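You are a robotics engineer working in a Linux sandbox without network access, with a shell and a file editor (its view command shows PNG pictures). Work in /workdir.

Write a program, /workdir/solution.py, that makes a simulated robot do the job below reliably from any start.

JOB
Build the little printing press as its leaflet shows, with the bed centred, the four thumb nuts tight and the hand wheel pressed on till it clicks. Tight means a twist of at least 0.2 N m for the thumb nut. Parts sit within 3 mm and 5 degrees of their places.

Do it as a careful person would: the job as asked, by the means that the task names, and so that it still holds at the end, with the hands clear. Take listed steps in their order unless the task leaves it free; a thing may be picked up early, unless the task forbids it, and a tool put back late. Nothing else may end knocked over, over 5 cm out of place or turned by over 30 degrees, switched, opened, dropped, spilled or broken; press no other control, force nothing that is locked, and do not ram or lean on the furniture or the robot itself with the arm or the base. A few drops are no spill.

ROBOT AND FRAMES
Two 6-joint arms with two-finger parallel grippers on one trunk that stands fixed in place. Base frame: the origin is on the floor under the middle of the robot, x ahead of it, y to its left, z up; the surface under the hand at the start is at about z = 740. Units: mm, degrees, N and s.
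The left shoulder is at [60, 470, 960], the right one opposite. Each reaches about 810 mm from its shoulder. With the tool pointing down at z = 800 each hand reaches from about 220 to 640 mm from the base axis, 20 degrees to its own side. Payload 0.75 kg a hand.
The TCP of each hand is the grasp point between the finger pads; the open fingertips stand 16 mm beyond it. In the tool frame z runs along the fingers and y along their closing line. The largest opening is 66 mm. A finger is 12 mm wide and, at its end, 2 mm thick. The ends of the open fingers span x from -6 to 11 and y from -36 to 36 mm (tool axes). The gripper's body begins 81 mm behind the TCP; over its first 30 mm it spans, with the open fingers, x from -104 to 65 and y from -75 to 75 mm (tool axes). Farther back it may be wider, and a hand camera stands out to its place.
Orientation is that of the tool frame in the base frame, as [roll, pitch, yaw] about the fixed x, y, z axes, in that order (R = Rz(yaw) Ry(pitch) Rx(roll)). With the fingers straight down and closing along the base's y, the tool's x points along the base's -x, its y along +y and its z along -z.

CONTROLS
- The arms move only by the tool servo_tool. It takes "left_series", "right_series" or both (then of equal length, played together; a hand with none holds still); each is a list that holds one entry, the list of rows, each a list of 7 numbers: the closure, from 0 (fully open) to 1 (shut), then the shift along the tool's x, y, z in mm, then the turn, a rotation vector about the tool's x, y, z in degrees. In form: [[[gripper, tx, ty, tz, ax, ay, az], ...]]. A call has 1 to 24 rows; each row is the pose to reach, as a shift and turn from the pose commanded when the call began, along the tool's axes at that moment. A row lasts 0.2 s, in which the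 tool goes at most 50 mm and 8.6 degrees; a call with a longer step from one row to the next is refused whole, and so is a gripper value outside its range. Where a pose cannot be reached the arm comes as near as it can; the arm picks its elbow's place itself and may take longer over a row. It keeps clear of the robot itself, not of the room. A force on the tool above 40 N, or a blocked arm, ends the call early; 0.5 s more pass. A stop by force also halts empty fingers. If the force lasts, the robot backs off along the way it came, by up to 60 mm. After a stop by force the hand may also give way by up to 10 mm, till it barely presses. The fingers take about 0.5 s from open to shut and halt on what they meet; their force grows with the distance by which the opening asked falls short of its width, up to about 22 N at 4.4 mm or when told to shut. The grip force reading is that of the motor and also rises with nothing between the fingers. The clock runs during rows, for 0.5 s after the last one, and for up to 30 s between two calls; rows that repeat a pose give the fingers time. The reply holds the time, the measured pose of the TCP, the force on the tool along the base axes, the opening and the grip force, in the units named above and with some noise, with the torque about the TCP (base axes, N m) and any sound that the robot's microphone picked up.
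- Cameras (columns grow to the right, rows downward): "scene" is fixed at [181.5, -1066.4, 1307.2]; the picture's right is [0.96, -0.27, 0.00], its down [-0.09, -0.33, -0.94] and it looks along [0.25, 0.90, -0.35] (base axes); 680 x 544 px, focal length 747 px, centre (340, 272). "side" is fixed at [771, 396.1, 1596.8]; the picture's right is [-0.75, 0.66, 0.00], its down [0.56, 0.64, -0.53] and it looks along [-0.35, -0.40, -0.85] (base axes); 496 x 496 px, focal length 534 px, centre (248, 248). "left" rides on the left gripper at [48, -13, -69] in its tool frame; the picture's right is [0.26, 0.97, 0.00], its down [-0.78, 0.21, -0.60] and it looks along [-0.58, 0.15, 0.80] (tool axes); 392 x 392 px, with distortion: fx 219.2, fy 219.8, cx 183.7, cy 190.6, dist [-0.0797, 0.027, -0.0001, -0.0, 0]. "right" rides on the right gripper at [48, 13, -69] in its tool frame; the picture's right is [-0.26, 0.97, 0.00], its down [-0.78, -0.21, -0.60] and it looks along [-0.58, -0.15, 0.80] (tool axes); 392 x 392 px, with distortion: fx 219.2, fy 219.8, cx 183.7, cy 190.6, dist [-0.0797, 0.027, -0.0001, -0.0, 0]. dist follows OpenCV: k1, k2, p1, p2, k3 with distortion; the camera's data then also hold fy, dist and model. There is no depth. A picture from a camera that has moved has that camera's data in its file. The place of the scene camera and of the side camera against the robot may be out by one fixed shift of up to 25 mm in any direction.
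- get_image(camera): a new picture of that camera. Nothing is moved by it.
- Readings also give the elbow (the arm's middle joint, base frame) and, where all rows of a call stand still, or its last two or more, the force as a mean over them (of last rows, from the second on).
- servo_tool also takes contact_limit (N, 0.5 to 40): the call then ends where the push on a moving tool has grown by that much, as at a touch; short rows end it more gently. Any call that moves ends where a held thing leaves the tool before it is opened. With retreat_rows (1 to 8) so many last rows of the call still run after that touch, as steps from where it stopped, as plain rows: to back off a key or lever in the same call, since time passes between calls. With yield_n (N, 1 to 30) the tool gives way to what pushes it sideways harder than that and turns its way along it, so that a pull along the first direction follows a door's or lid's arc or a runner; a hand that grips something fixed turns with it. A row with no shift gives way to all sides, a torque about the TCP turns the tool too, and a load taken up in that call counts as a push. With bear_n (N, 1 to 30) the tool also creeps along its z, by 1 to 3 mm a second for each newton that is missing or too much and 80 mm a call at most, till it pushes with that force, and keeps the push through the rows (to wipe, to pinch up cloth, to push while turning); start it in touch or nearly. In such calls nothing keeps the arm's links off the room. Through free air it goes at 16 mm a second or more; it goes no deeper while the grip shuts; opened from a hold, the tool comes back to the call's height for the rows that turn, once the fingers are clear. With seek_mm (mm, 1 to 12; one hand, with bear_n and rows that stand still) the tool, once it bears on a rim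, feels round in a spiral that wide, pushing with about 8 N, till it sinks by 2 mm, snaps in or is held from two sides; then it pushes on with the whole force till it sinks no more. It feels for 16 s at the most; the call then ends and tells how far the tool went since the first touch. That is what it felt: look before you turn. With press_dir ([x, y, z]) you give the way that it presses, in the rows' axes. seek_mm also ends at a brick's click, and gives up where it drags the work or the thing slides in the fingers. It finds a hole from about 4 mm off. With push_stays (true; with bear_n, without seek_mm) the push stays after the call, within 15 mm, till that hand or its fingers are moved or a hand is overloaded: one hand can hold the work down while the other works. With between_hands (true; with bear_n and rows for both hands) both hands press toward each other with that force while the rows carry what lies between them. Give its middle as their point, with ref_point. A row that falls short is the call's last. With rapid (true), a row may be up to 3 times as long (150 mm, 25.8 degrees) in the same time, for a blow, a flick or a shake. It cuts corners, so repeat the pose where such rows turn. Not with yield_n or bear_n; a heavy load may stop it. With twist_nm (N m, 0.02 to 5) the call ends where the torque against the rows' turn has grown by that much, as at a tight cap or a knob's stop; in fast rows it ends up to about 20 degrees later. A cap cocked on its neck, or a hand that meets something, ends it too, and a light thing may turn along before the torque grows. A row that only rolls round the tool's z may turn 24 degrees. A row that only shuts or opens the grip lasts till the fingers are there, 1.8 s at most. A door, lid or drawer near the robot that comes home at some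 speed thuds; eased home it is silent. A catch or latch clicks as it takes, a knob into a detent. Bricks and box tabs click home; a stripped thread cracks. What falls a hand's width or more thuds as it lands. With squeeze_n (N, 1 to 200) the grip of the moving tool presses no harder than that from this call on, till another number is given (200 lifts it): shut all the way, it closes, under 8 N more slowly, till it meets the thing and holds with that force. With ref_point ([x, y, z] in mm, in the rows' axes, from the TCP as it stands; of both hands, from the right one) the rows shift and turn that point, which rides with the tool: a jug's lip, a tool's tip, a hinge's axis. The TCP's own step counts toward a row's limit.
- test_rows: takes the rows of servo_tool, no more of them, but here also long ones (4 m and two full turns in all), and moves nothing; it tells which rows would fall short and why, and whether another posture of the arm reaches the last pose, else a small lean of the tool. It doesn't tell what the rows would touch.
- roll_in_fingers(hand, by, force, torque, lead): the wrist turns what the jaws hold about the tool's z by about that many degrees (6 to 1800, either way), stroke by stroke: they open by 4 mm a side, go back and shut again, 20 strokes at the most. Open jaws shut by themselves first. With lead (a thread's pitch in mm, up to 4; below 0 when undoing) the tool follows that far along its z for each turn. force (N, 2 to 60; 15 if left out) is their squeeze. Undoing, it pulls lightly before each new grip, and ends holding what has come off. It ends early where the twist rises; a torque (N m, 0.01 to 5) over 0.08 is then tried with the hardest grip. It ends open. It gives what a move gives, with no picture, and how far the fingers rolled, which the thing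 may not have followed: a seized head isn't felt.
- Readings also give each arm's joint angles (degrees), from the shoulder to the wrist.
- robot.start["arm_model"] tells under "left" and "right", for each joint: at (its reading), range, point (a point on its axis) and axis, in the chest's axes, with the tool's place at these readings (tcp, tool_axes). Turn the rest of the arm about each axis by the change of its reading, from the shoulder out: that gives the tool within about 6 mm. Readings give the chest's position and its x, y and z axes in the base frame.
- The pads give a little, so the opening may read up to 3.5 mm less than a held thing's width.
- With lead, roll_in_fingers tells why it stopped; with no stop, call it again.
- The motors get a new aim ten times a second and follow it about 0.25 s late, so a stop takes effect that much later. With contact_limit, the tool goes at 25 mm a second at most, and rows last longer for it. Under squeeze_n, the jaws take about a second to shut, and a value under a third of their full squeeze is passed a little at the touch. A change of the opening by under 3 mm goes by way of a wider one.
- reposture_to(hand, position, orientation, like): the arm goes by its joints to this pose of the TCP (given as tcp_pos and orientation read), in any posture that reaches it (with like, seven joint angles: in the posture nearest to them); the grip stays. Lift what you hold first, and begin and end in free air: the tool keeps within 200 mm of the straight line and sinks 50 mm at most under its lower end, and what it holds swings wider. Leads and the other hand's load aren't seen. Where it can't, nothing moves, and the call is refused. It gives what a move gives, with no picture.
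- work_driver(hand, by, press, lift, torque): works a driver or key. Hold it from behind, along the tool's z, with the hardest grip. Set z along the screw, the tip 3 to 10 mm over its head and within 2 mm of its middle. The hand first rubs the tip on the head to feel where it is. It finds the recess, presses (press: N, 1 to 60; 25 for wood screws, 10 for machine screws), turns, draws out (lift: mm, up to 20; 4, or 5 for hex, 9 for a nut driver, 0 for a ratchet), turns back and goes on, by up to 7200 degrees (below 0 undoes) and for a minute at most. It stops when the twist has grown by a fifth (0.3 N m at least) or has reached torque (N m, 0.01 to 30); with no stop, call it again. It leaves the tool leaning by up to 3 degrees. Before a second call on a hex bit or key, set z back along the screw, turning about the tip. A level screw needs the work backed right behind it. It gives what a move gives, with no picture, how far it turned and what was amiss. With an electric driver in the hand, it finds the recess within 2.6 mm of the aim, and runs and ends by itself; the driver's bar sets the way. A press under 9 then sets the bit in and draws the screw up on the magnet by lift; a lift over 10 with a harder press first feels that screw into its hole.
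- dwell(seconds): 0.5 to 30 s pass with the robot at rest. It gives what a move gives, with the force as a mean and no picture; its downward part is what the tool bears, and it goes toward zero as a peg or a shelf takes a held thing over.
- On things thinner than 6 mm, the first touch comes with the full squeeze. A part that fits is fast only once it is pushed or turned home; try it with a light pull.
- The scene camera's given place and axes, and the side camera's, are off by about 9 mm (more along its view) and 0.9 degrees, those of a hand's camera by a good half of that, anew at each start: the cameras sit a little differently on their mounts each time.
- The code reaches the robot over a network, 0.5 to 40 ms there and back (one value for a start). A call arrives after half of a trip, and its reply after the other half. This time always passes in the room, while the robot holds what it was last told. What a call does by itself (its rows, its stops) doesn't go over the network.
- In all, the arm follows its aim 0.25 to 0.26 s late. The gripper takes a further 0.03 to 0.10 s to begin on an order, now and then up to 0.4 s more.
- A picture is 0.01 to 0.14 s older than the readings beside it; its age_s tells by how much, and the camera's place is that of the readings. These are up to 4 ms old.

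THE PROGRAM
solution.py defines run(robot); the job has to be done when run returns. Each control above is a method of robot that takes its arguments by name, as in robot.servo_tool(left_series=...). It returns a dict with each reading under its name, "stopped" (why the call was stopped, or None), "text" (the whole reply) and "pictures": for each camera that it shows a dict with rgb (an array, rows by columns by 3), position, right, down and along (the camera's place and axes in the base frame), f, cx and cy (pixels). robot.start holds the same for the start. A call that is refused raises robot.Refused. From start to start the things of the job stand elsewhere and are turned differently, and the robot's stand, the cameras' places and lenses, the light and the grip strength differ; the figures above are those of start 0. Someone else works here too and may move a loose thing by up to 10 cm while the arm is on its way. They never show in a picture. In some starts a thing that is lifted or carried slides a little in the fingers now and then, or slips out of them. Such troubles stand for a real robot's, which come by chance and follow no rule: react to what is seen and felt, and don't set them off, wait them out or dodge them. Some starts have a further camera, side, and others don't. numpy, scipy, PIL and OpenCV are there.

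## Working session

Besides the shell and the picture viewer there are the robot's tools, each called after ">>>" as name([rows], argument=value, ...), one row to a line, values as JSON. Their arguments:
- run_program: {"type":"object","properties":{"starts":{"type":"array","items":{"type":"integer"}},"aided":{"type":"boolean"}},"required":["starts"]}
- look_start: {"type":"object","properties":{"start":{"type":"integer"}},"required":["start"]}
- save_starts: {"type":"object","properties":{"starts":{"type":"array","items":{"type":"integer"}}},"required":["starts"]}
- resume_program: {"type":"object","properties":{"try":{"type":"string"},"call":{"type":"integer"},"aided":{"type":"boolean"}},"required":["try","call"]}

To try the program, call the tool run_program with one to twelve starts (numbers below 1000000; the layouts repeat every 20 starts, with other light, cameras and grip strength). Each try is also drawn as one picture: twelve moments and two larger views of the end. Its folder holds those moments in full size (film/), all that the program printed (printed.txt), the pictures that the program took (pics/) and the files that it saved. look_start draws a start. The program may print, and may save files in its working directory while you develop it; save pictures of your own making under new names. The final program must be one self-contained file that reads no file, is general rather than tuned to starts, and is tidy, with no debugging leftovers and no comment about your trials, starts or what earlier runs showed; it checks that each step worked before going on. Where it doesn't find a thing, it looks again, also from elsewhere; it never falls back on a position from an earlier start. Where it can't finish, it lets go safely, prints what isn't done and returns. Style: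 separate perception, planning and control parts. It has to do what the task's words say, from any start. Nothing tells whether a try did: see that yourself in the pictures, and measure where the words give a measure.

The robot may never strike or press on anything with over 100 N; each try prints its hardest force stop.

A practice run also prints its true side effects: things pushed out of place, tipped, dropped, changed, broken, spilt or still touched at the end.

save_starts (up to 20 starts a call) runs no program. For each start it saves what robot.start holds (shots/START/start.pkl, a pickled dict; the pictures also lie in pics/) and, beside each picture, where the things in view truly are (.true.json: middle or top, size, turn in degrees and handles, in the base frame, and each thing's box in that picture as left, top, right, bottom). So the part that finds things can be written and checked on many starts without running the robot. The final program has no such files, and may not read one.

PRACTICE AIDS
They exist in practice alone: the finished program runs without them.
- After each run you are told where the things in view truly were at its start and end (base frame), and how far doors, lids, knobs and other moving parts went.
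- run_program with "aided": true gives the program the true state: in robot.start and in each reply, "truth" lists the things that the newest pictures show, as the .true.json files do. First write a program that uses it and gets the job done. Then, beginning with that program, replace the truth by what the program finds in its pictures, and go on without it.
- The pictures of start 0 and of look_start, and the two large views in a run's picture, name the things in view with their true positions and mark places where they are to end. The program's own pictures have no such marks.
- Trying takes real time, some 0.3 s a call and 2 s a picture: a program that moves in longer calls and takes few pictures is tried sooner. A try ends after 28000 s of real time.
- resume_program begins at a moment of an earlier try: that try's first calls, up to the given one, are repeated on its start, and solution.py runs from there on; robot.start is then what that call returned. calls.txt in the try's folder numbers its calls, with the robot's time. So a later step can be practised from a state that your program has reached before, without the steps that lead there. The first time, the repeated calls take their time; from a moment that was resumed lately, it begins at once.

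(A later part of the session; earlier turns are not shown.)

>>> run_program(starts=[78,79,80,81,82,83,84,85,86,87,88,89])

```text
start 78: the program ran to its end; ended at 1288 s after 897 calls; force stops 0; side effects: none; picture: runs/025_start78/film.png
truly, at the start (base frame, mm): press base middle [567.0, 50.0, 801.0], turned -74.0 degrees; black saddle block middle [400.0, 191.0, 752.0], turned -105.0 degrees; white spacer block middle [330.0, 114.0, 762.0], turned -129.0 degrees; red clamp block middle [387.0, 319.0, 751.0], turned -105.0 degrees; bed rest middle [483.0, 356.0, 763.0], turned -25.0 degrees; black saddle block middle [382.0, -38.0, 752.0], turned -104.0 degrees; white spacer block middle [403.0, -147.0, 762.0], turned -115.0 degrees; red clamp block middle [458.0, -240.0, 751.0], turned -101.0 degrees; bed rest middle [494.0, -297.0, 763.0], turned 11.0 degrees; black roller middle [614.0, -150.0, 762.0], turned 180.0 degrees; silver roller middle [678.0, -171.0, 762.0], turned 180.0 degrees; press bed middle [633.0, 276.0, 746.0], turned 8.0 degrees; thumb nut middle [532.0, 178.0, 747.0], turned 91.0 degrees; thumb nut middle [466.0, 256.0, 747.0], turned 114.0 degrees; thumb nut middle [559.0, -94.0, 747.0], turned 93.0 degrees; thumb nut middle [495.0, -136.0, 747.0], turned 89.0 degrees
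truly, at the end (base frame, mm): press base middle [335.0, 18.0, 801.0], turned -98.0 degrees; black saddle block middle [344.0, 77.0, 767.0], turned -98.0 degrees; white spacer block middle [343.0, 77.0, 801.0], turned -99.0 degrees; red clamp block middle [343.0, 77.0, 835.0], turned -99.0 degrees; bed rest middle [392.0, 10.0, 778.0], turned 82.0 degrees; black saddle block middle [327.0, -41.0, 767.0], turned -99.0 degrees; white spacer block middle [327.0, -42.0, 801.0], turned -98.0 degrees; red clamp block middle [327.0, -42.0, 835.0], turned -98.0 degrees; bed rest middle [278.0, 26.0, 778.0], turned 82.0 degrees; black roller middle [335.0, 18.0, 779.0], turned -8.0 degrees; silver roller middle [332.0, -2.0, 824.0], turned 172.0 degrees; press bed middle [335.0, 17.0, 801.0], turned 82.0 degrees; thumb nut middle [316.0, 81.0, 853.0], turned 54.0 degrees; thumb nut middle [372.0, 73.0, 853.0], turned 77.0 degrees; thumb nut middle [299.0, -38.0, 853.0], turned -54.0 degrees; thumb nut middle [354.0, -46.0, 853.0], turned 92.0 degrees
TROUBLE the fingers slid off the nut 835.9
TROUBLE a part slipped out of the fingers 890.4
DROPPED nut [ 493.4 -140.6  784. ]
TROUBLE the fingers slid off the nut 1190.2
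BUILT
clock 1287.5 real 2279

start 79: the program ran to its end; ended at 1227 s after 721 calls; force stops 0; side effects: none; picture: runs/025_start79/film.png
truly, at the start (base frame, mm): press base middle [574.0, 48.0, 801.0], turned -82.0 degrees; black saddle block middle [398.0, 205.0, 752.0], turned -114.0 degrees; white spacer block middle [381.0, 130.0, 762.0], turned -102.0 degrees; red clamp block middle [497.0, 318.0, 751.0], turned -66.0 degrees; bed rest middle [344.0, 289.0, 763.0], turned -11.0 degrees; black saddle block middle [454.0, -91.0, 752.0], turned -78.0 degrees; white spacer block middle [355.0, -76.0, 762.0], turned -111.0 degrees; red clamp block middle [436.0, -154.0, 751.0], turned -94.0 degrees; bed rest middle [522.0, -309.0, 763.0], turned 8.0 degrees; black roller middle [614.0, -150.0, 762.0], turned 180.0 degrees; silver roller middle [678.0, -171.0, 762.0], turned 180.0 degrees; press bed middle [643.0, 252.0, 746.0], turned -17.0 degrees; thumb nut middle [431.0, 77.0, 747.0], turned 93.0 degrees; thumb nut middle [482.0, 236.0, 747.0], turned 111.0 degrees; thumb nut middle [540.0, -93.0, 747.0], turned 96.0 degrees; thumb nut middle [561.0, -160.0, 747.0], turned 97.0 degrees
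truly, at the end (base frame, mm): press base middle [320.0, 8.0, 801.0], turned -102.0 degrees; black saddle block middle [332.0, 68.0, 767.0], turned -101.0 degrees; white spacer block middle [332.0, 68.0, 801.0], turned -101.0 degrees; red clamp block middle [272.0, 231.0, 751.0], turned -140.0 degrees; bed rest middle [376.0, -3.0, 778.0], turned 79.0 degrees; black saddle block middle [308.0, -50.0, 767.0], turned -102.0 degrees; white spacer block middle [308.0, -50.0, 801.0], turned -102.0 degrees; red clamp block middle [436.0, -154.0, 751.0], turned -94.0 degrees; bed rest middle [263.0, 20.0, 778.0], turned 79.0 degrees; black roller middle [320.0, 9.0, 779.0], turned -11.0 degrees; silver roller middle [678.0, -171.0, 762.0], turned 180.0 degrees; press bed middle [319.0, 14.0, 807.0], turned -86.0 degrees; thumb nut middle [316.0, 379.0, 747.0], turned 119.0 degrees; thumb nut middle [482.0, 236.0, 747.0], turned 111.0 degrees; thumb nut middle [540.0, -93.0, 747.0], turned 96.0 degrees; thumb nut middle [561.0, -160.0, 747.0], turned 97.0 degrees
TROUBLE a part slipped out of the fingers 557.7
DROPPED bed [331.3  15.1 890.7]
TROUBLE a bed is not to be found 869.0
TROUBLE a bed is not to be found 1222.8
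GAVE UP a bed is not to be found
clock 1227.3 real 1649

start 80: the program ran to its end; ended at 1249 s after 856 calls; force stops 1, the hardest at 40 N; side effects: none; picture: runs/025_start80/film.png
truly, at the start (base frame, mm): press base middle [568.0, 43.0, 801.0], turned -83.0 degrees; black saddle block middle [352.0, 134.0, 752.0], turned -99.0 degrees; white spacer block middle [348.0, 201.0, 762.0], turned -64.0 degrees; red clamp block middle [459.0, 213.0, 751.0], turned -86.0 degrees; bed rest middle [361.0, 318.0, 763.0], turned -7.0 degrees; black saddle block middle [398.0, -75.0, 752.0], turned -55.0 degrees; white spacer block middle [422.0, -150.0, 762.0], turned -91.0 degrees; red clamp block middle [464.0, -225.0, 751.0], turned -85.0 degrees; bed rest middle [527.0, -287.0, 763.0], turned -30.0 degrees; black roller middle [614.0, -150.0, 762.0], turned 180.0 degrees; silver roller middle [678.0, -171.0, 762.0], turned 180.0 degrees; press bed middle [628.0, 251.0, 746.0], turned -16.0 degrees; thumb nut middle [435.0, 73.0, 747.0], turned 68.0 degrees; thumb nut middle [533.0, 273.0, 747.0], turned 91.0 degrees; thumb nut middle [561.0, -79.0, 747.0], turned 84.0 degrees; thumb nut middle [556.0, -130.0, 747.0], turned 108.0 degrees
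truly, at the end (base frame, mm): press base middle [332.0, 16.0, 801.0], turned -101.0 degrees; black saddle block middle [343.0, 76.0, 767.0], turned -101.0 degrees; white spacer block middle [343.0, 75.0, 801.0], turned -101.0 degrees; red clamp block middle [344.0, 75.0, 835.0], turned -101.0 degrees; bed rest middle [389.0, 6.0, 778.0], turned 79.0 degrees; black saddle block middle [321.0, -42.0, 767.0], turned -100.0 degrees; white spacer block middle [322.0, -42.0, 801.0], turned -101.0 degrees; red clamp block middle [321.0, -42.0, 835.0], turned -101.0 degrees; bed rest middle [275.0, 27.0, 778.0], turned 79.0 degrees; black roller middle [332.0, 17.0, 779.0], turned -10.0 degrees; silver roller middle [329.0, -3.0, 824.0], turned 169.0 degrees; press bed middle [332.0, 16.0, 801.0], turned -101.0 degrees; thumb nut middle [371.0, 70.0, 853.0], turned 35.0 degrees; thumb nut middle [316.0, 81.0, 853.0], turned 37.0 degrees; thumb nut middle [293.0, -37.0, 853.0], turned 95.0 degrees; thumb nut middle [349.0, -48.0, 853.0], turned 111.0 degrees
BUILT
clock 1248.7 real 2194

start 81: the program ran to its end; ended at 1374 s after 914 calls; force stops 0; side effects: none; picture: runs/025_start81/film.png
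truly, at the start (base frame, mm): press base middle [563.0, 63.0, 801.0], turned -91.0 degrees; black saddle block middle [353.0, 65.0, 752.0], turned -72.0 degrees; white spacer block middle [408.0, 132.0, 762.0], turned -85.0 degrees; red clamp block middle [505.0, 323.0, 751.0], turned -95.0 degrees; bed rest middle [418.0, 233.0, 763.0], turned -6.0 degrees; black saddle block middle [367.0, -62.0, 752.0], turned -89.0 degrees; white spacer block middle [469.0, -133.0, 762.0], turned -105.0 degrees; red clamp block middle [387.0, -202.0, 751.0], turned -106.0 degrees; bed rest middle [481.0, -316.0, 763.0], turned -26.0 degrees; black roller middle [614.0, -150.0, 762.0], turned 180.0 degrees; silver roller middle [678.0, -171.0, 762.0], turned 180.0 degrees; press bed middle [630.0, 266.0, 746.0], turned 7.0 degrees; thumb nut middle [534.0, 192.0, 747.0], turned 95.0 degrees; thumb nut middle [552.0, 265.0, 747.0], turned 70.0 degrees; thumb nut middle [554.0, -60.0, 747.0], turned 105.0 degrees; thumb nut middle [553.0, -186.0, 747.0], turned 99.0 degrees
truly, at the end (base frame, mm): press base middle [323.0, 17.0, 801.0], turned -101.0 degrees; black saddle block middle [335.0, 76.0, 767.0], turned -101.0 degrees; white spacer block middle [335.0, 76.0, 801.0], turned -101.0 degrees; red clamp block middle [335.0, 76.0, 835.0], turned -101.0 degrees; bed rest middle [380.0, 6.0, 778.0], turned 80.0 degrees; black saddle block middle [312.0, -42.0, 767.0], turned -101.0 degrees; white spacer block middle [312.0, -42.0, 801.0], turned -101.0 degrees; red clamp block middle [312.0, -42.0, 835.0], turned -101.0 degrees; bed rest middle [267.0, 27.0, 778.0], turned 79.0 degrees; black roller middle [323.0, 16.0, 779.0], turned -11.0 degrees; silver roller middle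 [320.0, -2.0, 824.0], turned 169.0 degrees; press bed middle [324.0, 16.0, 801.0], turned 79.0 degrees; thumb nut middle [307.0, 81.0, 853.0], turned 51.0 degrees; thumb nut middle [362.0, 70.0, 853.0], turned 12.0 degrees; thumb nut middle [340.0, -48.0, 853.0], turned -112.0 degrees; thumb nut middle [285.0, -37.0, 853.0], turned 67.0 degrees
TROUBLE a part slipped out of the fingers 513.5
DROPPED bed [564.  167.8 879.7]
TROUBLE the fingers slid off the nut 987.0
BUILT
clock 1373.8 real 2421

start 82: the program ran to its end; ended at 691 s after 435 calls; force stops 0; side effects: none; picture: runs/025_start82/film.png
truly, at the start (base frame, mm): press base middle [560.0, 57.0, 801.0], turned -82.0 degrees; black saddle block middle [445.0, 231.0, 752.0], turned -84.0 degrees; white spacer block middle [410.0, 116.0, 762.0], turned -102.0 degrees; red clamp block middle [477.0, 339.0, 751.0], turned -119.0 degrees; bed rest middle [368.0, 354.0, 763.0], turned 17.0 degrees; black saddle block middle [358.0, 55.0, 752.0], turned -74.0 degrees; white spacer block middle [447.0, -156.0, 762.0], turned -96.0 degrees; red clamp block middle [447.0, -99.0, 751.0], turned -103.0 degrees; bed rest middle [515.0, -274.0, 763.0], turned -21.0 degrees; black roller middle [614.0, -150.0, 762.0], turned 180.0 degrees; silver roller middle [678.0, -171.0, 762.0], turned 180.0 degrees; press bed middle [658.0, 262.0, 746.0], turned -4.0 degrees; thumb nut middle [567.0, 191.0, 747.0], turned 126.0 degrees; thumb nut middle [584.0, 266.0, 747.0], turned 58.0 degrees; thumb nut middle [434.0, 30.0, 747.0], turned 68.0 degrees; thumb nut middle [553.0, -104.0, 747.0], turned 94.0 degrees
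truly, at the end (base frame, mm): press base middle [328.0, 12.0, 801.0], turned -101.0 degrees; black saddle block middle [339.0, 71.0, 767.0], turned -101.0 degrees; white spacer block middle [340.0, 70.0, 801.0], turned -101.0 degrees; red clamp block middle [477.0, 339.0, 751.0], turned -119.0 degrees; bed rest middle [385.0, 0.0, 778.0], turned 79.0 degrees; black saddle block middle [317.0, -47.0, 767.0], turned -101.0 degrees; white spacer block middle [351.0, -215.0, 780.0], turned -140.0 degrees; red clamp block middle [352.0, -319.0, 751.0], turned -60.0 degrees; bed rest middle [271.0, 23.0, 778.0], turned 79.0 degrees; black roller middle [328.0, 12.0, 779.0], turned -10.0 degrees; silver roller middle [678.0, -171.0, 762.0], turned 180.0 degrees; press bed middle [658.0, 262.0, 746.0], turned -4.0 degrees; thumb nut middle [567.0, 191.0, 747.0], turned 126.0 degrees; thumb nut middle [584.0, 266.0, 747.0], turned 58.0 degrees; thumb nut middle [248.0, -153.0, 747.0], turned -137.0 degrees; thumb nut middle [553.0, -104.0, 747.0], turned 94.0 degrees
TROUBLE a part slipped out of the fingers 476.1
DROPPED spacer [ 398.1 -112.8  905.8]
TROUBLE the spacer is no longer where it was 535.8
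TROUBLE the spacer is no longer where it was 554.6
TROUBLE the spacer is no longer where it was 573.2
TROUBLE the spacer is no longer where it was 591.8
TROUBLE the spacer is no longer where it was 609.8
TROUBLE the spacer is no longer where it was 628.6
TROUBLE the spacer is no longer where it was 646.8
TROUBLE the spacer is no longer where it was 665.4
TROUBLE the spacer is no longer where it was 684.2
GAVE UP the spacer is no longer where it was
clock 691.3 real 1070

start 83: the program ran to its end; ended at 1323 s after 915 calls; force stops 0; side effects: none; picture: runs/025_start83/film.png
truly, at the start (base frame, mm): press base middle [554.0, 59.0, 801.0], turned -79.0 degrees; black saddle block middle [379.0, 181.0, 752.0], turned -81.0 degrees; white spacer block middle [424.0, 236.0, 762.0], turned -92.0 degrees; red clamp block middle [376.0, 316.0, 751.0], turned -93.0 degrees; bed rest middle [403.0, 384.0, 763.0], turned -39.0 degrees; black saddle block middle [376.0, -53.0, 752.0], turned -73.0 degrees; white spacer block middle [436.0, -154.0, 762.0], turned -74.0 degrees; red clamp block middle [452.0, -209.0, 751.0], turned -93.0 degrees; bed rest middle [538.0, -304.0, 763.0], turned -19.0 degrees; black roller middle [614.0, -150.0, 762.0], turned -180.0 degrees; silver roller middle [678.0, -170.0, 762.0], turned 180.0 degrees; press bed middle [643.0, 282.0, 746.0], turned -15.0 degrees; thumb nut middle [556.0, 198.0, 747.0], turned 61.0 degrees; thumb nut middle [531.0, 247.0, 747.0], turned 99.0 degrees; thumb nut middle [564.0, -66.0, 747.0], turned 87.0 degrees; thumb nut middle [528.0, -157.0, 747.0], turned 88.0 degrees
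truly, at the end (base frame, mm): press base middle [326.0, 19.0, 801.0], turned -95.0 degrees; black saddle block middle [331.0, 79.0, 767.0], turned -95.0 degrees; white spacer block middle [332.0, 78.0, 801.0], turned -96.0 degrees; red clamp block middle [332.0, 79.0, 835.0], turned -95.0 degrees; bed rest middle [384.0, 13.0, 778.0], turned 85.0 degrees; black saddle block middle [321.0, -41.0, 767.0], turned -95.0 degrees; white spacer block middle [321.0, -41.0, 801.0], turned -96.0 degrees; red clamp block middle [321.0, -41.0, 835.0], turned -96.0 degrees; bed rest middle [269.0, 25.0, 778.0], turned 85.0 degrees; black roller middle [326.0, 19.0, 779.0], turned -5.0 degrees; silver roller middle [324.0, -1.0, 824.0], turned 174.0 degrees; press bed middle [326.0, 18.0, 801.0], turned -95.0 degrees; thumb nut middle [359.0, 76.0, 853.0], turned 17.0 degrees; thumb nut middle [304.0, 81.0, 853.0], turned 48.0 degrees; thumb nut middle [292.0, -38.0, 853.0], turned -66.0 degrees; thumb nut middle [348.0, -43.0, 853.0], turned 91.0 degrees
TROUBLE the fingers slid off the nut 898.1
BUILT
clock 1322.5 real 2292

start 84: the program ran to its end; ended at 585 s after 344 calls; force stops 0; side effects: none; picture: runs/025_start84/film.png
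truly, at the start (base frame, mm): press base middle [541.0, 38.0, 801.0], turned -95.0 degrees; black saddle block middle [462.0, 208.0, 752.0], turned -100.0 degrees; white spacer block middle [357.0, 148.0, 762.0], turned -54.0 degrees; red clamp block middle [406.0, 294.0, 751.0], turned -89.0 degrees; bed rest middle [479.0, 250.0, 763.0], turned 0.0 degrees; black saddle block middle [387.0, -12.0, 752.0], turned -117.0 degrees; white spacer block middle [354.0, -133.0, 762.0], turned -74.0 degrees; red clamp block middle [415.0, -198.0, 751.0], turned -109.0 degrees; bed rest middle [503.0, -304.0, 763.0], turned -26.0 degrees; black roller middle [614.0, -150.0, 762.0], turned -180.0 degrees; silver roller middle [678.0, -170.0, 762.0], turned 180.0 degrees; press bed middle [645.0, 226.0, 746.0], turned 12.0 degrees; thumb nut middle [561.0, 179.0, 747.0], turned 89.0 degrees; thumb nut middle [557.0, 291.0, 747.0], turned 110.0 degrees; thumb nut middle [484.0, -126.0, 747.0], turned 85.0 degrees; thumb nut middle [556.0, -95.0, 747.0], turned 60.0 degrees
truly, at the end (base frame, mm): press base middle [320.0, 8.0, 801.0], turned -101.0 degrees; black saddle block middle [331.0, 67.0, 767.0], turned -101.0 degrees; white spacer block middle [265.0, 231.0, 780.0], turned 140.0 degrees; red clamp block middle [406.0, 294.0, 751.0], turned -89.0 degrees; bed rest middle [377.0, -3.0, 778.0], turned 79.0 degrees; black saddle block middle [309.0, -52.0, 767.0], turned -101.0 degrees; white spacer block middle [354.0, -133.0, 762.0], turned -74.0 degrees; red clamp block middle [415.0, -198.0, 751.0], turned -109.0 degrees; bed rest middle [264.0, 18.0, 778.0], turned 79.0 degrees; black roller middle [321.0, 6.0, 779.0], turned -10.0 degrees; silver roller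 middle [678.0, -170.0, 762.0], turned 180.0 degrees; press bed middle [645.0, 226.0, 746.0], turned 12.0 degrees; thumb nut middle [561.0, 179.0, 747.0], turned 89.0 degrees; thumb nut middle [557.0, 291.0, 747.0], turned 110.0 degrees; thumb nut middle [484.0, -126.0, 747.0], turned 85.0 degrees; thumb nut middle [556.0, -95.0, 747.0], turned 60.0 degrees
TROUBLE a part slipped out of the fingers 58.0
DROPPED spacer [365.2 152.8 796.6]
TROUBLE the spacer is no longer where it was 411.9
TROUBLE the spacer is no longer where it was 429.9
TROUBLE the spacer is no longer where it was 448.9
TROUBLE the spacer is no longer where it was 467.0
TROUBLE the spacer is no longer where it was 484.8
TROUBLE the spacer is no longer where it was 503.4
TROUBLE the spacer is no longer where it was 521.2
TROUBLE the spacer is no longer where it was 539.0
TROUBLE the spacer is no longer where it was 557.2
TROUBLE the spacer is no longer where it was 575.9
GAVE UP the spacer is no longer where it was
clock 585.4 real 908

start 85: the program ran to its end; ended at 867 s after 504 calls; force stops 1, the hardest at 40 N; side effects: none; picture: runs/025_start85/film.png
truly, at the start (base frame, mm): press base middle [552.0, 51.0, 801.0], turned -75.0 degrees; black saddle block middle [375.0, 70.0, 752.0], turned -88.0 degrees; white spacer block middle [440.0, 254.0, 762.0], turned -82.0 degrees; red clamp block middle [459.0, 309.0, 751.0], turned -84.0 degrees; bed rest middle [426.0, 368.0, 763.0], turned 16.0 degrees; black saddle block middle [397.0, -78.0, 752.0], turned -89.0 degrees; white spacer block middle [391.0, -142.0, 762.0], turned -100.0 degrees; red clamp block middle [434.0, -240.0, 751.0], turned -89.0 degrees; bed rest middle [582.0, -308.0, 763.0],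 turned -27.0 degrees; black roller middle [614.0, -150.0, 762.0], turned 180.0 degrees; silver roller middle [678.0, -171.0, 762.0], turned 180.0 degrees; press bed middle [614.0, 315.0, 746.0], turned -3.0 degrees; thumb nut middle [536.0, 180.0, 747.0], turned 91.0 degrees; thumb nut middle [543.0, 253.0, 747.0], turned 103.0 degrees; thumb nut middle [545.0, -79.0, 747.0], turned 77.0 degrees; thumb nut middle [485.0, -153.0, 747.0], turned 102.0 degrees
truly, at the end (base frame, mm): press base middle [322.0, 13.0, 801.0], turned -99.0 degrees; black saddle block middle [332.0, 72.0, 767.0], turned -99.0 degrees; white spacer block middle [331.0, 72.0, 801.0], turned -99.0 degrees; red clamp block middle [459.0, 309.0, 751.0], turned -84.0 degrees; bed rest middle [379.0, 4.0, 778.0], turned 81.0 degrees; black saddle block middle [313.0, -47.0, 767.0], turned -99.0 degrees; white spacer block middle [292.0, -228.0, 750.0], turned -144.0 degrees; red clamp block middle [434.0, -240.0, 751.0], turned -89.0 degrees; bed rest middle [264.0, 22.0, 778.0], turned 81.0 degrees; black roller middle [322.0, 12.0, 779.0], turned 171.0 degrees; silver roller middle [678.0, -171.0, 762.0], turned 180.0 degrees; press bed middle [614.0, 315.0, 746.0], turned -3.0 degrees; thumb nut middle [536.0, 180.0, 747.0], turned 91.0 degrees; thumb nut middle [543.0, 253.0, 747.0], turned 103.0 degrees; thumb nut middle [545.0, -79.0, 747.0], turned 77.0 degrees; thumb nut middle [485.0, -153.0, 747.0], turned 102.0 degrees
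TROUBLE the saddle lies the other way up 50.8
TROUBLE the saddle is not where it was 56.4
TROUBLE a part slipped out of the fingers 441.9
DROPPED spacer [ 391.7 -148.2  780.7]
TROUBLE the right arm cannot reach [ 329. -190.  834.] 479.5
TROUBLE the right arm cannot reach [ 330. -190.  834.] 532.3
TROUBLE a part slipped out of the fingers 584.0
DROPPED spacer [ 297.7 -230.1  788.1]
TROUBLE the right arm cannot reach [ 329. -191.  835.] 616.7
TROUBLE the right arm cannot reach [ 329. -191.  835.] 661.6
TROUBLE the right arm cannot reach [ 330. -190.  834.] 707.2
TROUBLE the right arm cannot reach [ 331. -190.  834.] 749.5
TROUBLE the right arm cannot reach [ 330. -190.  835.] 794.4
TROUBLE the right arm cannot reach [ 330. -191.  834.] 845.4
GAVE UP the right arm cannot reach [ 330. -191.  834.]
clock 866.6 real 1364

start 86: the program ran to its end; ended at 1468 s after 988 calls; force stops 0; side effects: none; picture: runs/025_start86/film.png
truly, at the start (base frame, mm): press base middle [561.0, 49.0, 801.0], turned -96.0 degrees; black saddle block middle [417.0, 79.0, 752.0], turned -76.0 degrees; white spacer block middle [318.0, 146.0, 762.0], turned -91.0 degrees; red clamp block middle [353.0, 256.0, 751.0], turned -117.0 degrees; bed rest middle [338.0, 321.0, 763.0], turned 4.0 degrees; black saddle block middle [424.0, -81.0, 752.0], turned -100.0 degrees; white spacer block middle [317.0, -29.0, 762.0], turned -50.0 degrees; red clamp block middle [373.0, -180.0, 751.0], turned -118.0 degrees; bed rest middle [499.0, -291.0, 763.0], turned 3.0 degrees; black roller middle [614.0, -150.0, 762.0], turned -180.0 degrees; silver roller middle [678.0, -170.0, 762.0], turned 180.0 degrees; press bed middle [637.0, 289.0, 746.0], turned -18.0 degrees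; thumb nut middle [537.0, 194.0, 747.0], turned 85.0 degrees; thumb nut middle [465.0, 240.0, 747.0], turned 72.0 degrees; thumb nut middle [538.0, -96.0, 747.0], turned 109.0 degrees; thumb nut middle [452.0, -159.0, 747.0], turned 96.0 degrees
truly, at the end (base frame, mm): press base middle [319.0, 16.0, 801.0], turned -96.0 degrees; black saddle block middle [326.0, 76.0, 767.0], turned -96.0 degrees; white spacer block middle [326.0, 76.0, 801.0], turned -96.0 degrees; red clamp block middle [326.0, 76.0, 835.0], turned -96.0 degrees; bed rest middle [377.0, 10.0, 778.0], turned 84.0 degrees; black saddle block middle [313.0, -43.0, 767.0], turned -96.0 degrees; white spacer block middle [313.0, -44.0, 801.0], turned -96.0 degrees; red clamp block middle [314.0, -43.0, 835.0], turned -96.0 degrees; bed rest middle [262.0, 22.0, 778.0], turned 84.0 degrees; black roller middle [320.0, 16.0, 779.0], turned -6.0 degrees; silver roller middle [318.0, -3.0, 824.0], turned 174.0 degrees; press bed middle [320.0, 17.0, 801.0], turned -96.0 degrees; thumb nut middle [297.0, 79.0, 853.0], turned 23.0 degrees; thumb nut middle [353.0, 73.0, 853.0], turned 8.0 degrees; thumb nut middle [285.0, -40.0, 853.0], turned 120.0 degrees; thumb nut middle [341.0, -46.0, 853.0], turned 105.0 degrees
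TROUBLE a part slipped out of the fingers 380.9
DROPPED rest [ 487.6 -247.4  889.1]
TROUBLE a part slipped out of the fingers 468.4
DROPPED rest [ 356.9 -136.5  895.2]
BUILT
clock 1467.9 real 2545

start 87: the program ran to its end; ended at 1450 s after 1067 calls; force stops 0; side effects: none; picture: runs/025_start87/film.png
truly, at the start (base frame, mm): press base middle [544.0, 55.0, 801.0], turned -92.0 degrees; black saddle block middle [366.0, 67.0, 752.0], turned -100.0 degrees; white spacer block middle [409.0, 255.0, 762.0], turned -91.0 degrees; red clamp block middle [335.0, 162.0, 751.0], turned -121.0 degrees; bed rest middle [347.0, 370.0, 763.0], turned 17.0 degrees; black saddle block middle [491.0, -72.0, 752.0], turned -66.0 degrees; white spacer block middle [347.0, -15.0, 762.0], turned -62.0 degrees; red clamp block middle [391.0, -83.0, 751.0], turned -75.0 degrees; bed rest middle [390.0, -254.0, 763.0], turned -29.0 degrees; black roller middle [614.0, -150.0, 762.0], turned 180.0 degrees; silver roller middle [678.0, -171.0, 762.0], turned 180.0 degrees; press bed middle [648.0, 274.0, 746.0], turned 19.0 degrees; thumb nut middle [540.0, 168.0, 747.0], turned 90.0 degrees; thumb nut middle [552.0, 268.0, 747.0], turned 108.0 degrees; thumb nut middle [563.0, -63.0, 747.0], turned 91.0 degrees; thumb nut middle [516.0, -148.0, 747.0], turned 107.0 degrees
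truly, at the end (base frame, mm): press base middle [319.0, 6.0, 801.0], turned -101.0 degrees; black saddle block middle [331.0, 64.0, 767.0], turned -102.0 degrees; white spacer block middle [330.0, 65.0, 801.0], turned -101.0 degrees; red clamp block middle [330.0, 65.0, 835.0], turned -101.0 degrees; bed rest middle [376.0, -6.0, 778.0], turned 79.0 degrees; black saddle block middle [307.0, -53.0, 767.0], turned -101.0 degrees; white spacer block middle [307.0, -53.0, 801.0], turned -101.0 degrees; red clamp block middle [308.0, -53.0, 835.0], turned -101.0 degrees; bed rest middle [262.0, 17.0, 778.0], turned 79.0 degrees; black roller middle [319.0, 6.0, 779.0], turned -11.0 degrees; silver roller middle [315.0, -14.0, 824.0], turned 169.0 degrees; press bed middle [319.0, 6.0, 801.0], turned 79.0 degrees; thumb nut middle [303.0, 70.0, 853.0], turned 43.0 degrees; thumb nut middle [358.0, 59.0, 853.0], turned 54.0 degrees; thumb nut middle [335.0, -59.0, 853.0], turned -127.0 degrees; thumb nut middle [280.0, -48.0, 853.0], turned 111.0 degrees
TROUBLE a part slipped out of the fingers 61.6
DROPPED spacer [354.6 -10.2 795.8]
TROUBLE the rest does not go in 537.4
BUILT
clock 1450.5 real 2477

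start 88: the program ran to its end; ended at 1501 s after 1011 calls; force stops 0; side effects: none; picture: runs/025_start88/film.png
truly, at the start (base frame, mm): press base middle [481.0, 50.0, 801.0], turned -77.0 degrees; black saddle block middle [402.0, 188.0, 752.0], turned -77.0 degrees; white spacer block middle [325.0, 111.0, 762.0], turned -104.0 degrees; red clamp block middle [431.0, 297.0, 751.0], turned -90.0 degrees; bed rest middle [429.0, 356.0, 763.0], turned 28.0 degrees; black saddle block middle [444.0, -82.0, 752.0], turned -75.0 degrees; white spacer block middle [420.0, -152.0, 762.0], turned -94.0 degrees; red clamp block middle [436.0, -228.0, 751.0], turned -78.0 degrees; bed rest middle [455.0, -308.0, 763.0], turned 5.0 degrees; black roller middle [614.0, -150.0, 762.0], turned 180.0 degrees; silver roller middle [678.0, -171.0, 762.0], turned 180.0 degrees; press bed middle [669.0, 212.0, 746.0], turned -5.0 degrees; thumb nut middle [586.0, 191.0, 747.0], turned 72.0 degrees; thumb nut middle [495.0, 246.0, 747.0], turned 99.0 degrees; thumb nut middle [538.0, -97.0, 747.0], turned 93.0 degrees; thumb nut middle [497.0, -142.0, 747.0], turned 87.0 degrees
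truly, at the end (base frame, mm): press base middle [324.0, 13.0, 801.0], turned -98.0 degrees; black saddle block middle [332.0, 73.0, 767.0], turned -97.0 degrees; white spacer block middle [332.0, 73.0, 801.0], turned -98.0 degrees; red clamp block middle [332.0, 73.0, 835.0], turned -98.0 degrees; bed rest middle [382.0, 5.0, 778.0], turned 82.0 degrees; black saddle block middle [316.0, -47.0, 767.0], turned -98.0 degrees; white spacer block middle [316.0, -47.0, 801.0], turned -98.0 degrees; red clamp block middle [316.0, -47.0, 835.0], turned -98.0 degrees; bed rest middle [267.0, 21.0, 778.0], turned 82.0 degrees; black roller middle [324.0, 14.0, 779.0], turned -7.0 degrees; silver roller middle [321.0, -6.0, 824.0], turned 172.0 degrees; press bed middle [323.0, 13.0, 801.0], turned 82.0 degrees; thumb nut middle [360.0, 68.0, 853.0], turned 30.0 degrees; thumb nut middle [304.0, 76.0, 853.0], turned 28.0 degrees; thumb nut middle [288.0, -43.0, 853.0], turned 96.0 degrees; thumb nut middle [344.0, -51.0, 853.0], turned 86.0 degrees
TROUBLE the left hand has no grasp for the saddle 143.9
TROUBLE the fingers slid off the nut 953.5
BUILT
clock 1501.3 real 2570

start 89: the program ran to its end; ended at 1455 s after 1030 calls; force stops 0; side effects: none; picture: runs/025_start89/film.png
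truly, at the start (base frame, mm): press base middle [572.0, 52.0, 801.0], turned -91.0 degrees; black saddle block middle [412.0, 48.0, 752.0], turned -61.0 degrees; white spacer block middle [470.0, 239.0, 762.0], turned -63.0 degrees; red clamp block middle [363.0, 207.0, 751.0], turned -102.0 degrees; bed rest middle [508.0, 382.0, 763.0], turned 20.0 degrees; black saddle block middle [449.0, -91.0, 752.0], turned -105.0 degrees; white spacer block middle [387.0, -25.0, 762.0], turned -98.0 degrees; red clamp block middle [331.0, -108.0, 751.0], turned -118.0 degrees; bed rest middle [359.0, -245.0, 763.0], turned -11.0 degrees; black roller middle [614.0, -150.0, 762.0], turned 180.0 degrees; silver roller middle [678.0, -171.0, 762.0], turned 180.0 degrees; press bed middle [645.0, 269.0, 746.0], turned -27.0 degrees; thumb nut middle [451.0, 134.0, 747.0], turned 85.0 degrees; thumb nut middle [546.0, 293.0, 747.0], turned 97.0 degrees; thumb nut middle [540.0, -105.0, 747.0], turned 92.0 degrees; thumb nut middle [546.0, -161.0, 747.0], turned 86.0 degrees
truly, at the end (base frame, mm): press base middle [323.0, 8.0, 801.0], turned -100.0 degrees; black saddle block middle [334.0, 67.0, 767.0], turned -100.0 degrees; white spacer block middle [334.0, 67.0, 801.0], turned -100.0 degrees; red clamp block middle [334.0, 68.0, 835.0], turned -100.0 degrees; bed rest middle [381.0, -2.0, 778.0], turned 80.0 degrees; black saddle block middle [313.0, -51.0, 767.0], turned -99.0 degrees; white spacer block middle [314.0, -51.0, 801.0], turned -100.0 degrees; red clamp block middle [314.0, -50.0, 835.0], turned -100.0 degrees; bed rest middle [266.0, 18.0, 778.0], turned 80.0 degrees; black roller middle [324.0, 8.0, 779.0], turned 170.0 degrees; silver roller middle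 [320.0, -11.0, 824.0], turned 170.0 degrees; press bed middle [323.0, 8.0, 801.0], turned 80.0 degrees; thumb nut middle [361.0, 63.0, 853.0], turned 61.0 degrees; thumb nut middle [306.0, 72.0, 853.0], turned 40.0 degrees; thumb nut middle [285.0, -46.0, 853.0], turned 108.0 degrees; thumb nut middle [341.0, -55.0, 853.0], turned 81.0 degrees
TROUBLE the fingers slid off the nut 918.4
BUILT
clock 1455.0 real 2567
```

```bash
cd /workdir && ls && wc -l src/*.py
```

```text
__pycache__
back.py
boxcal.py
bundle.py
dv.py
e_.py
ed.py
errm.py
ex_lib.py
fing.pkl
fing.py
fit0.py
fit1.py
fj.py
fj2.py
fj3.py
fs.py
g0.py
lag.py
lag2.py
leaf.py
lib.py
lk.py
mk.sh
mock.py
mont.py
moves.pkl
p1.py
pics
plot.py
reg.py
runs
shots
show.py
solution.py
src
src_v1
st1.py
st2.py
start0
stats.py
stiff.py
t1.py
t_settle.py
t_survey.py
tb.py
tc.py
tcl.py
te.py
tf.py
tj.py
tl.py
tm.py
tp.py
tq.py
tq2.py
tri.py
ts.py
ts2.py
tv.py
v
wheel.py
z.py
z2.py
   435 src/a_core.py
   609 src/b_vision.py
   235 src/c_plan.py
   192 src/d_arm.py
   391 src/e_hand.py
   340 src/f_job.py
    73 src/y_rec.py
  2275 total
```

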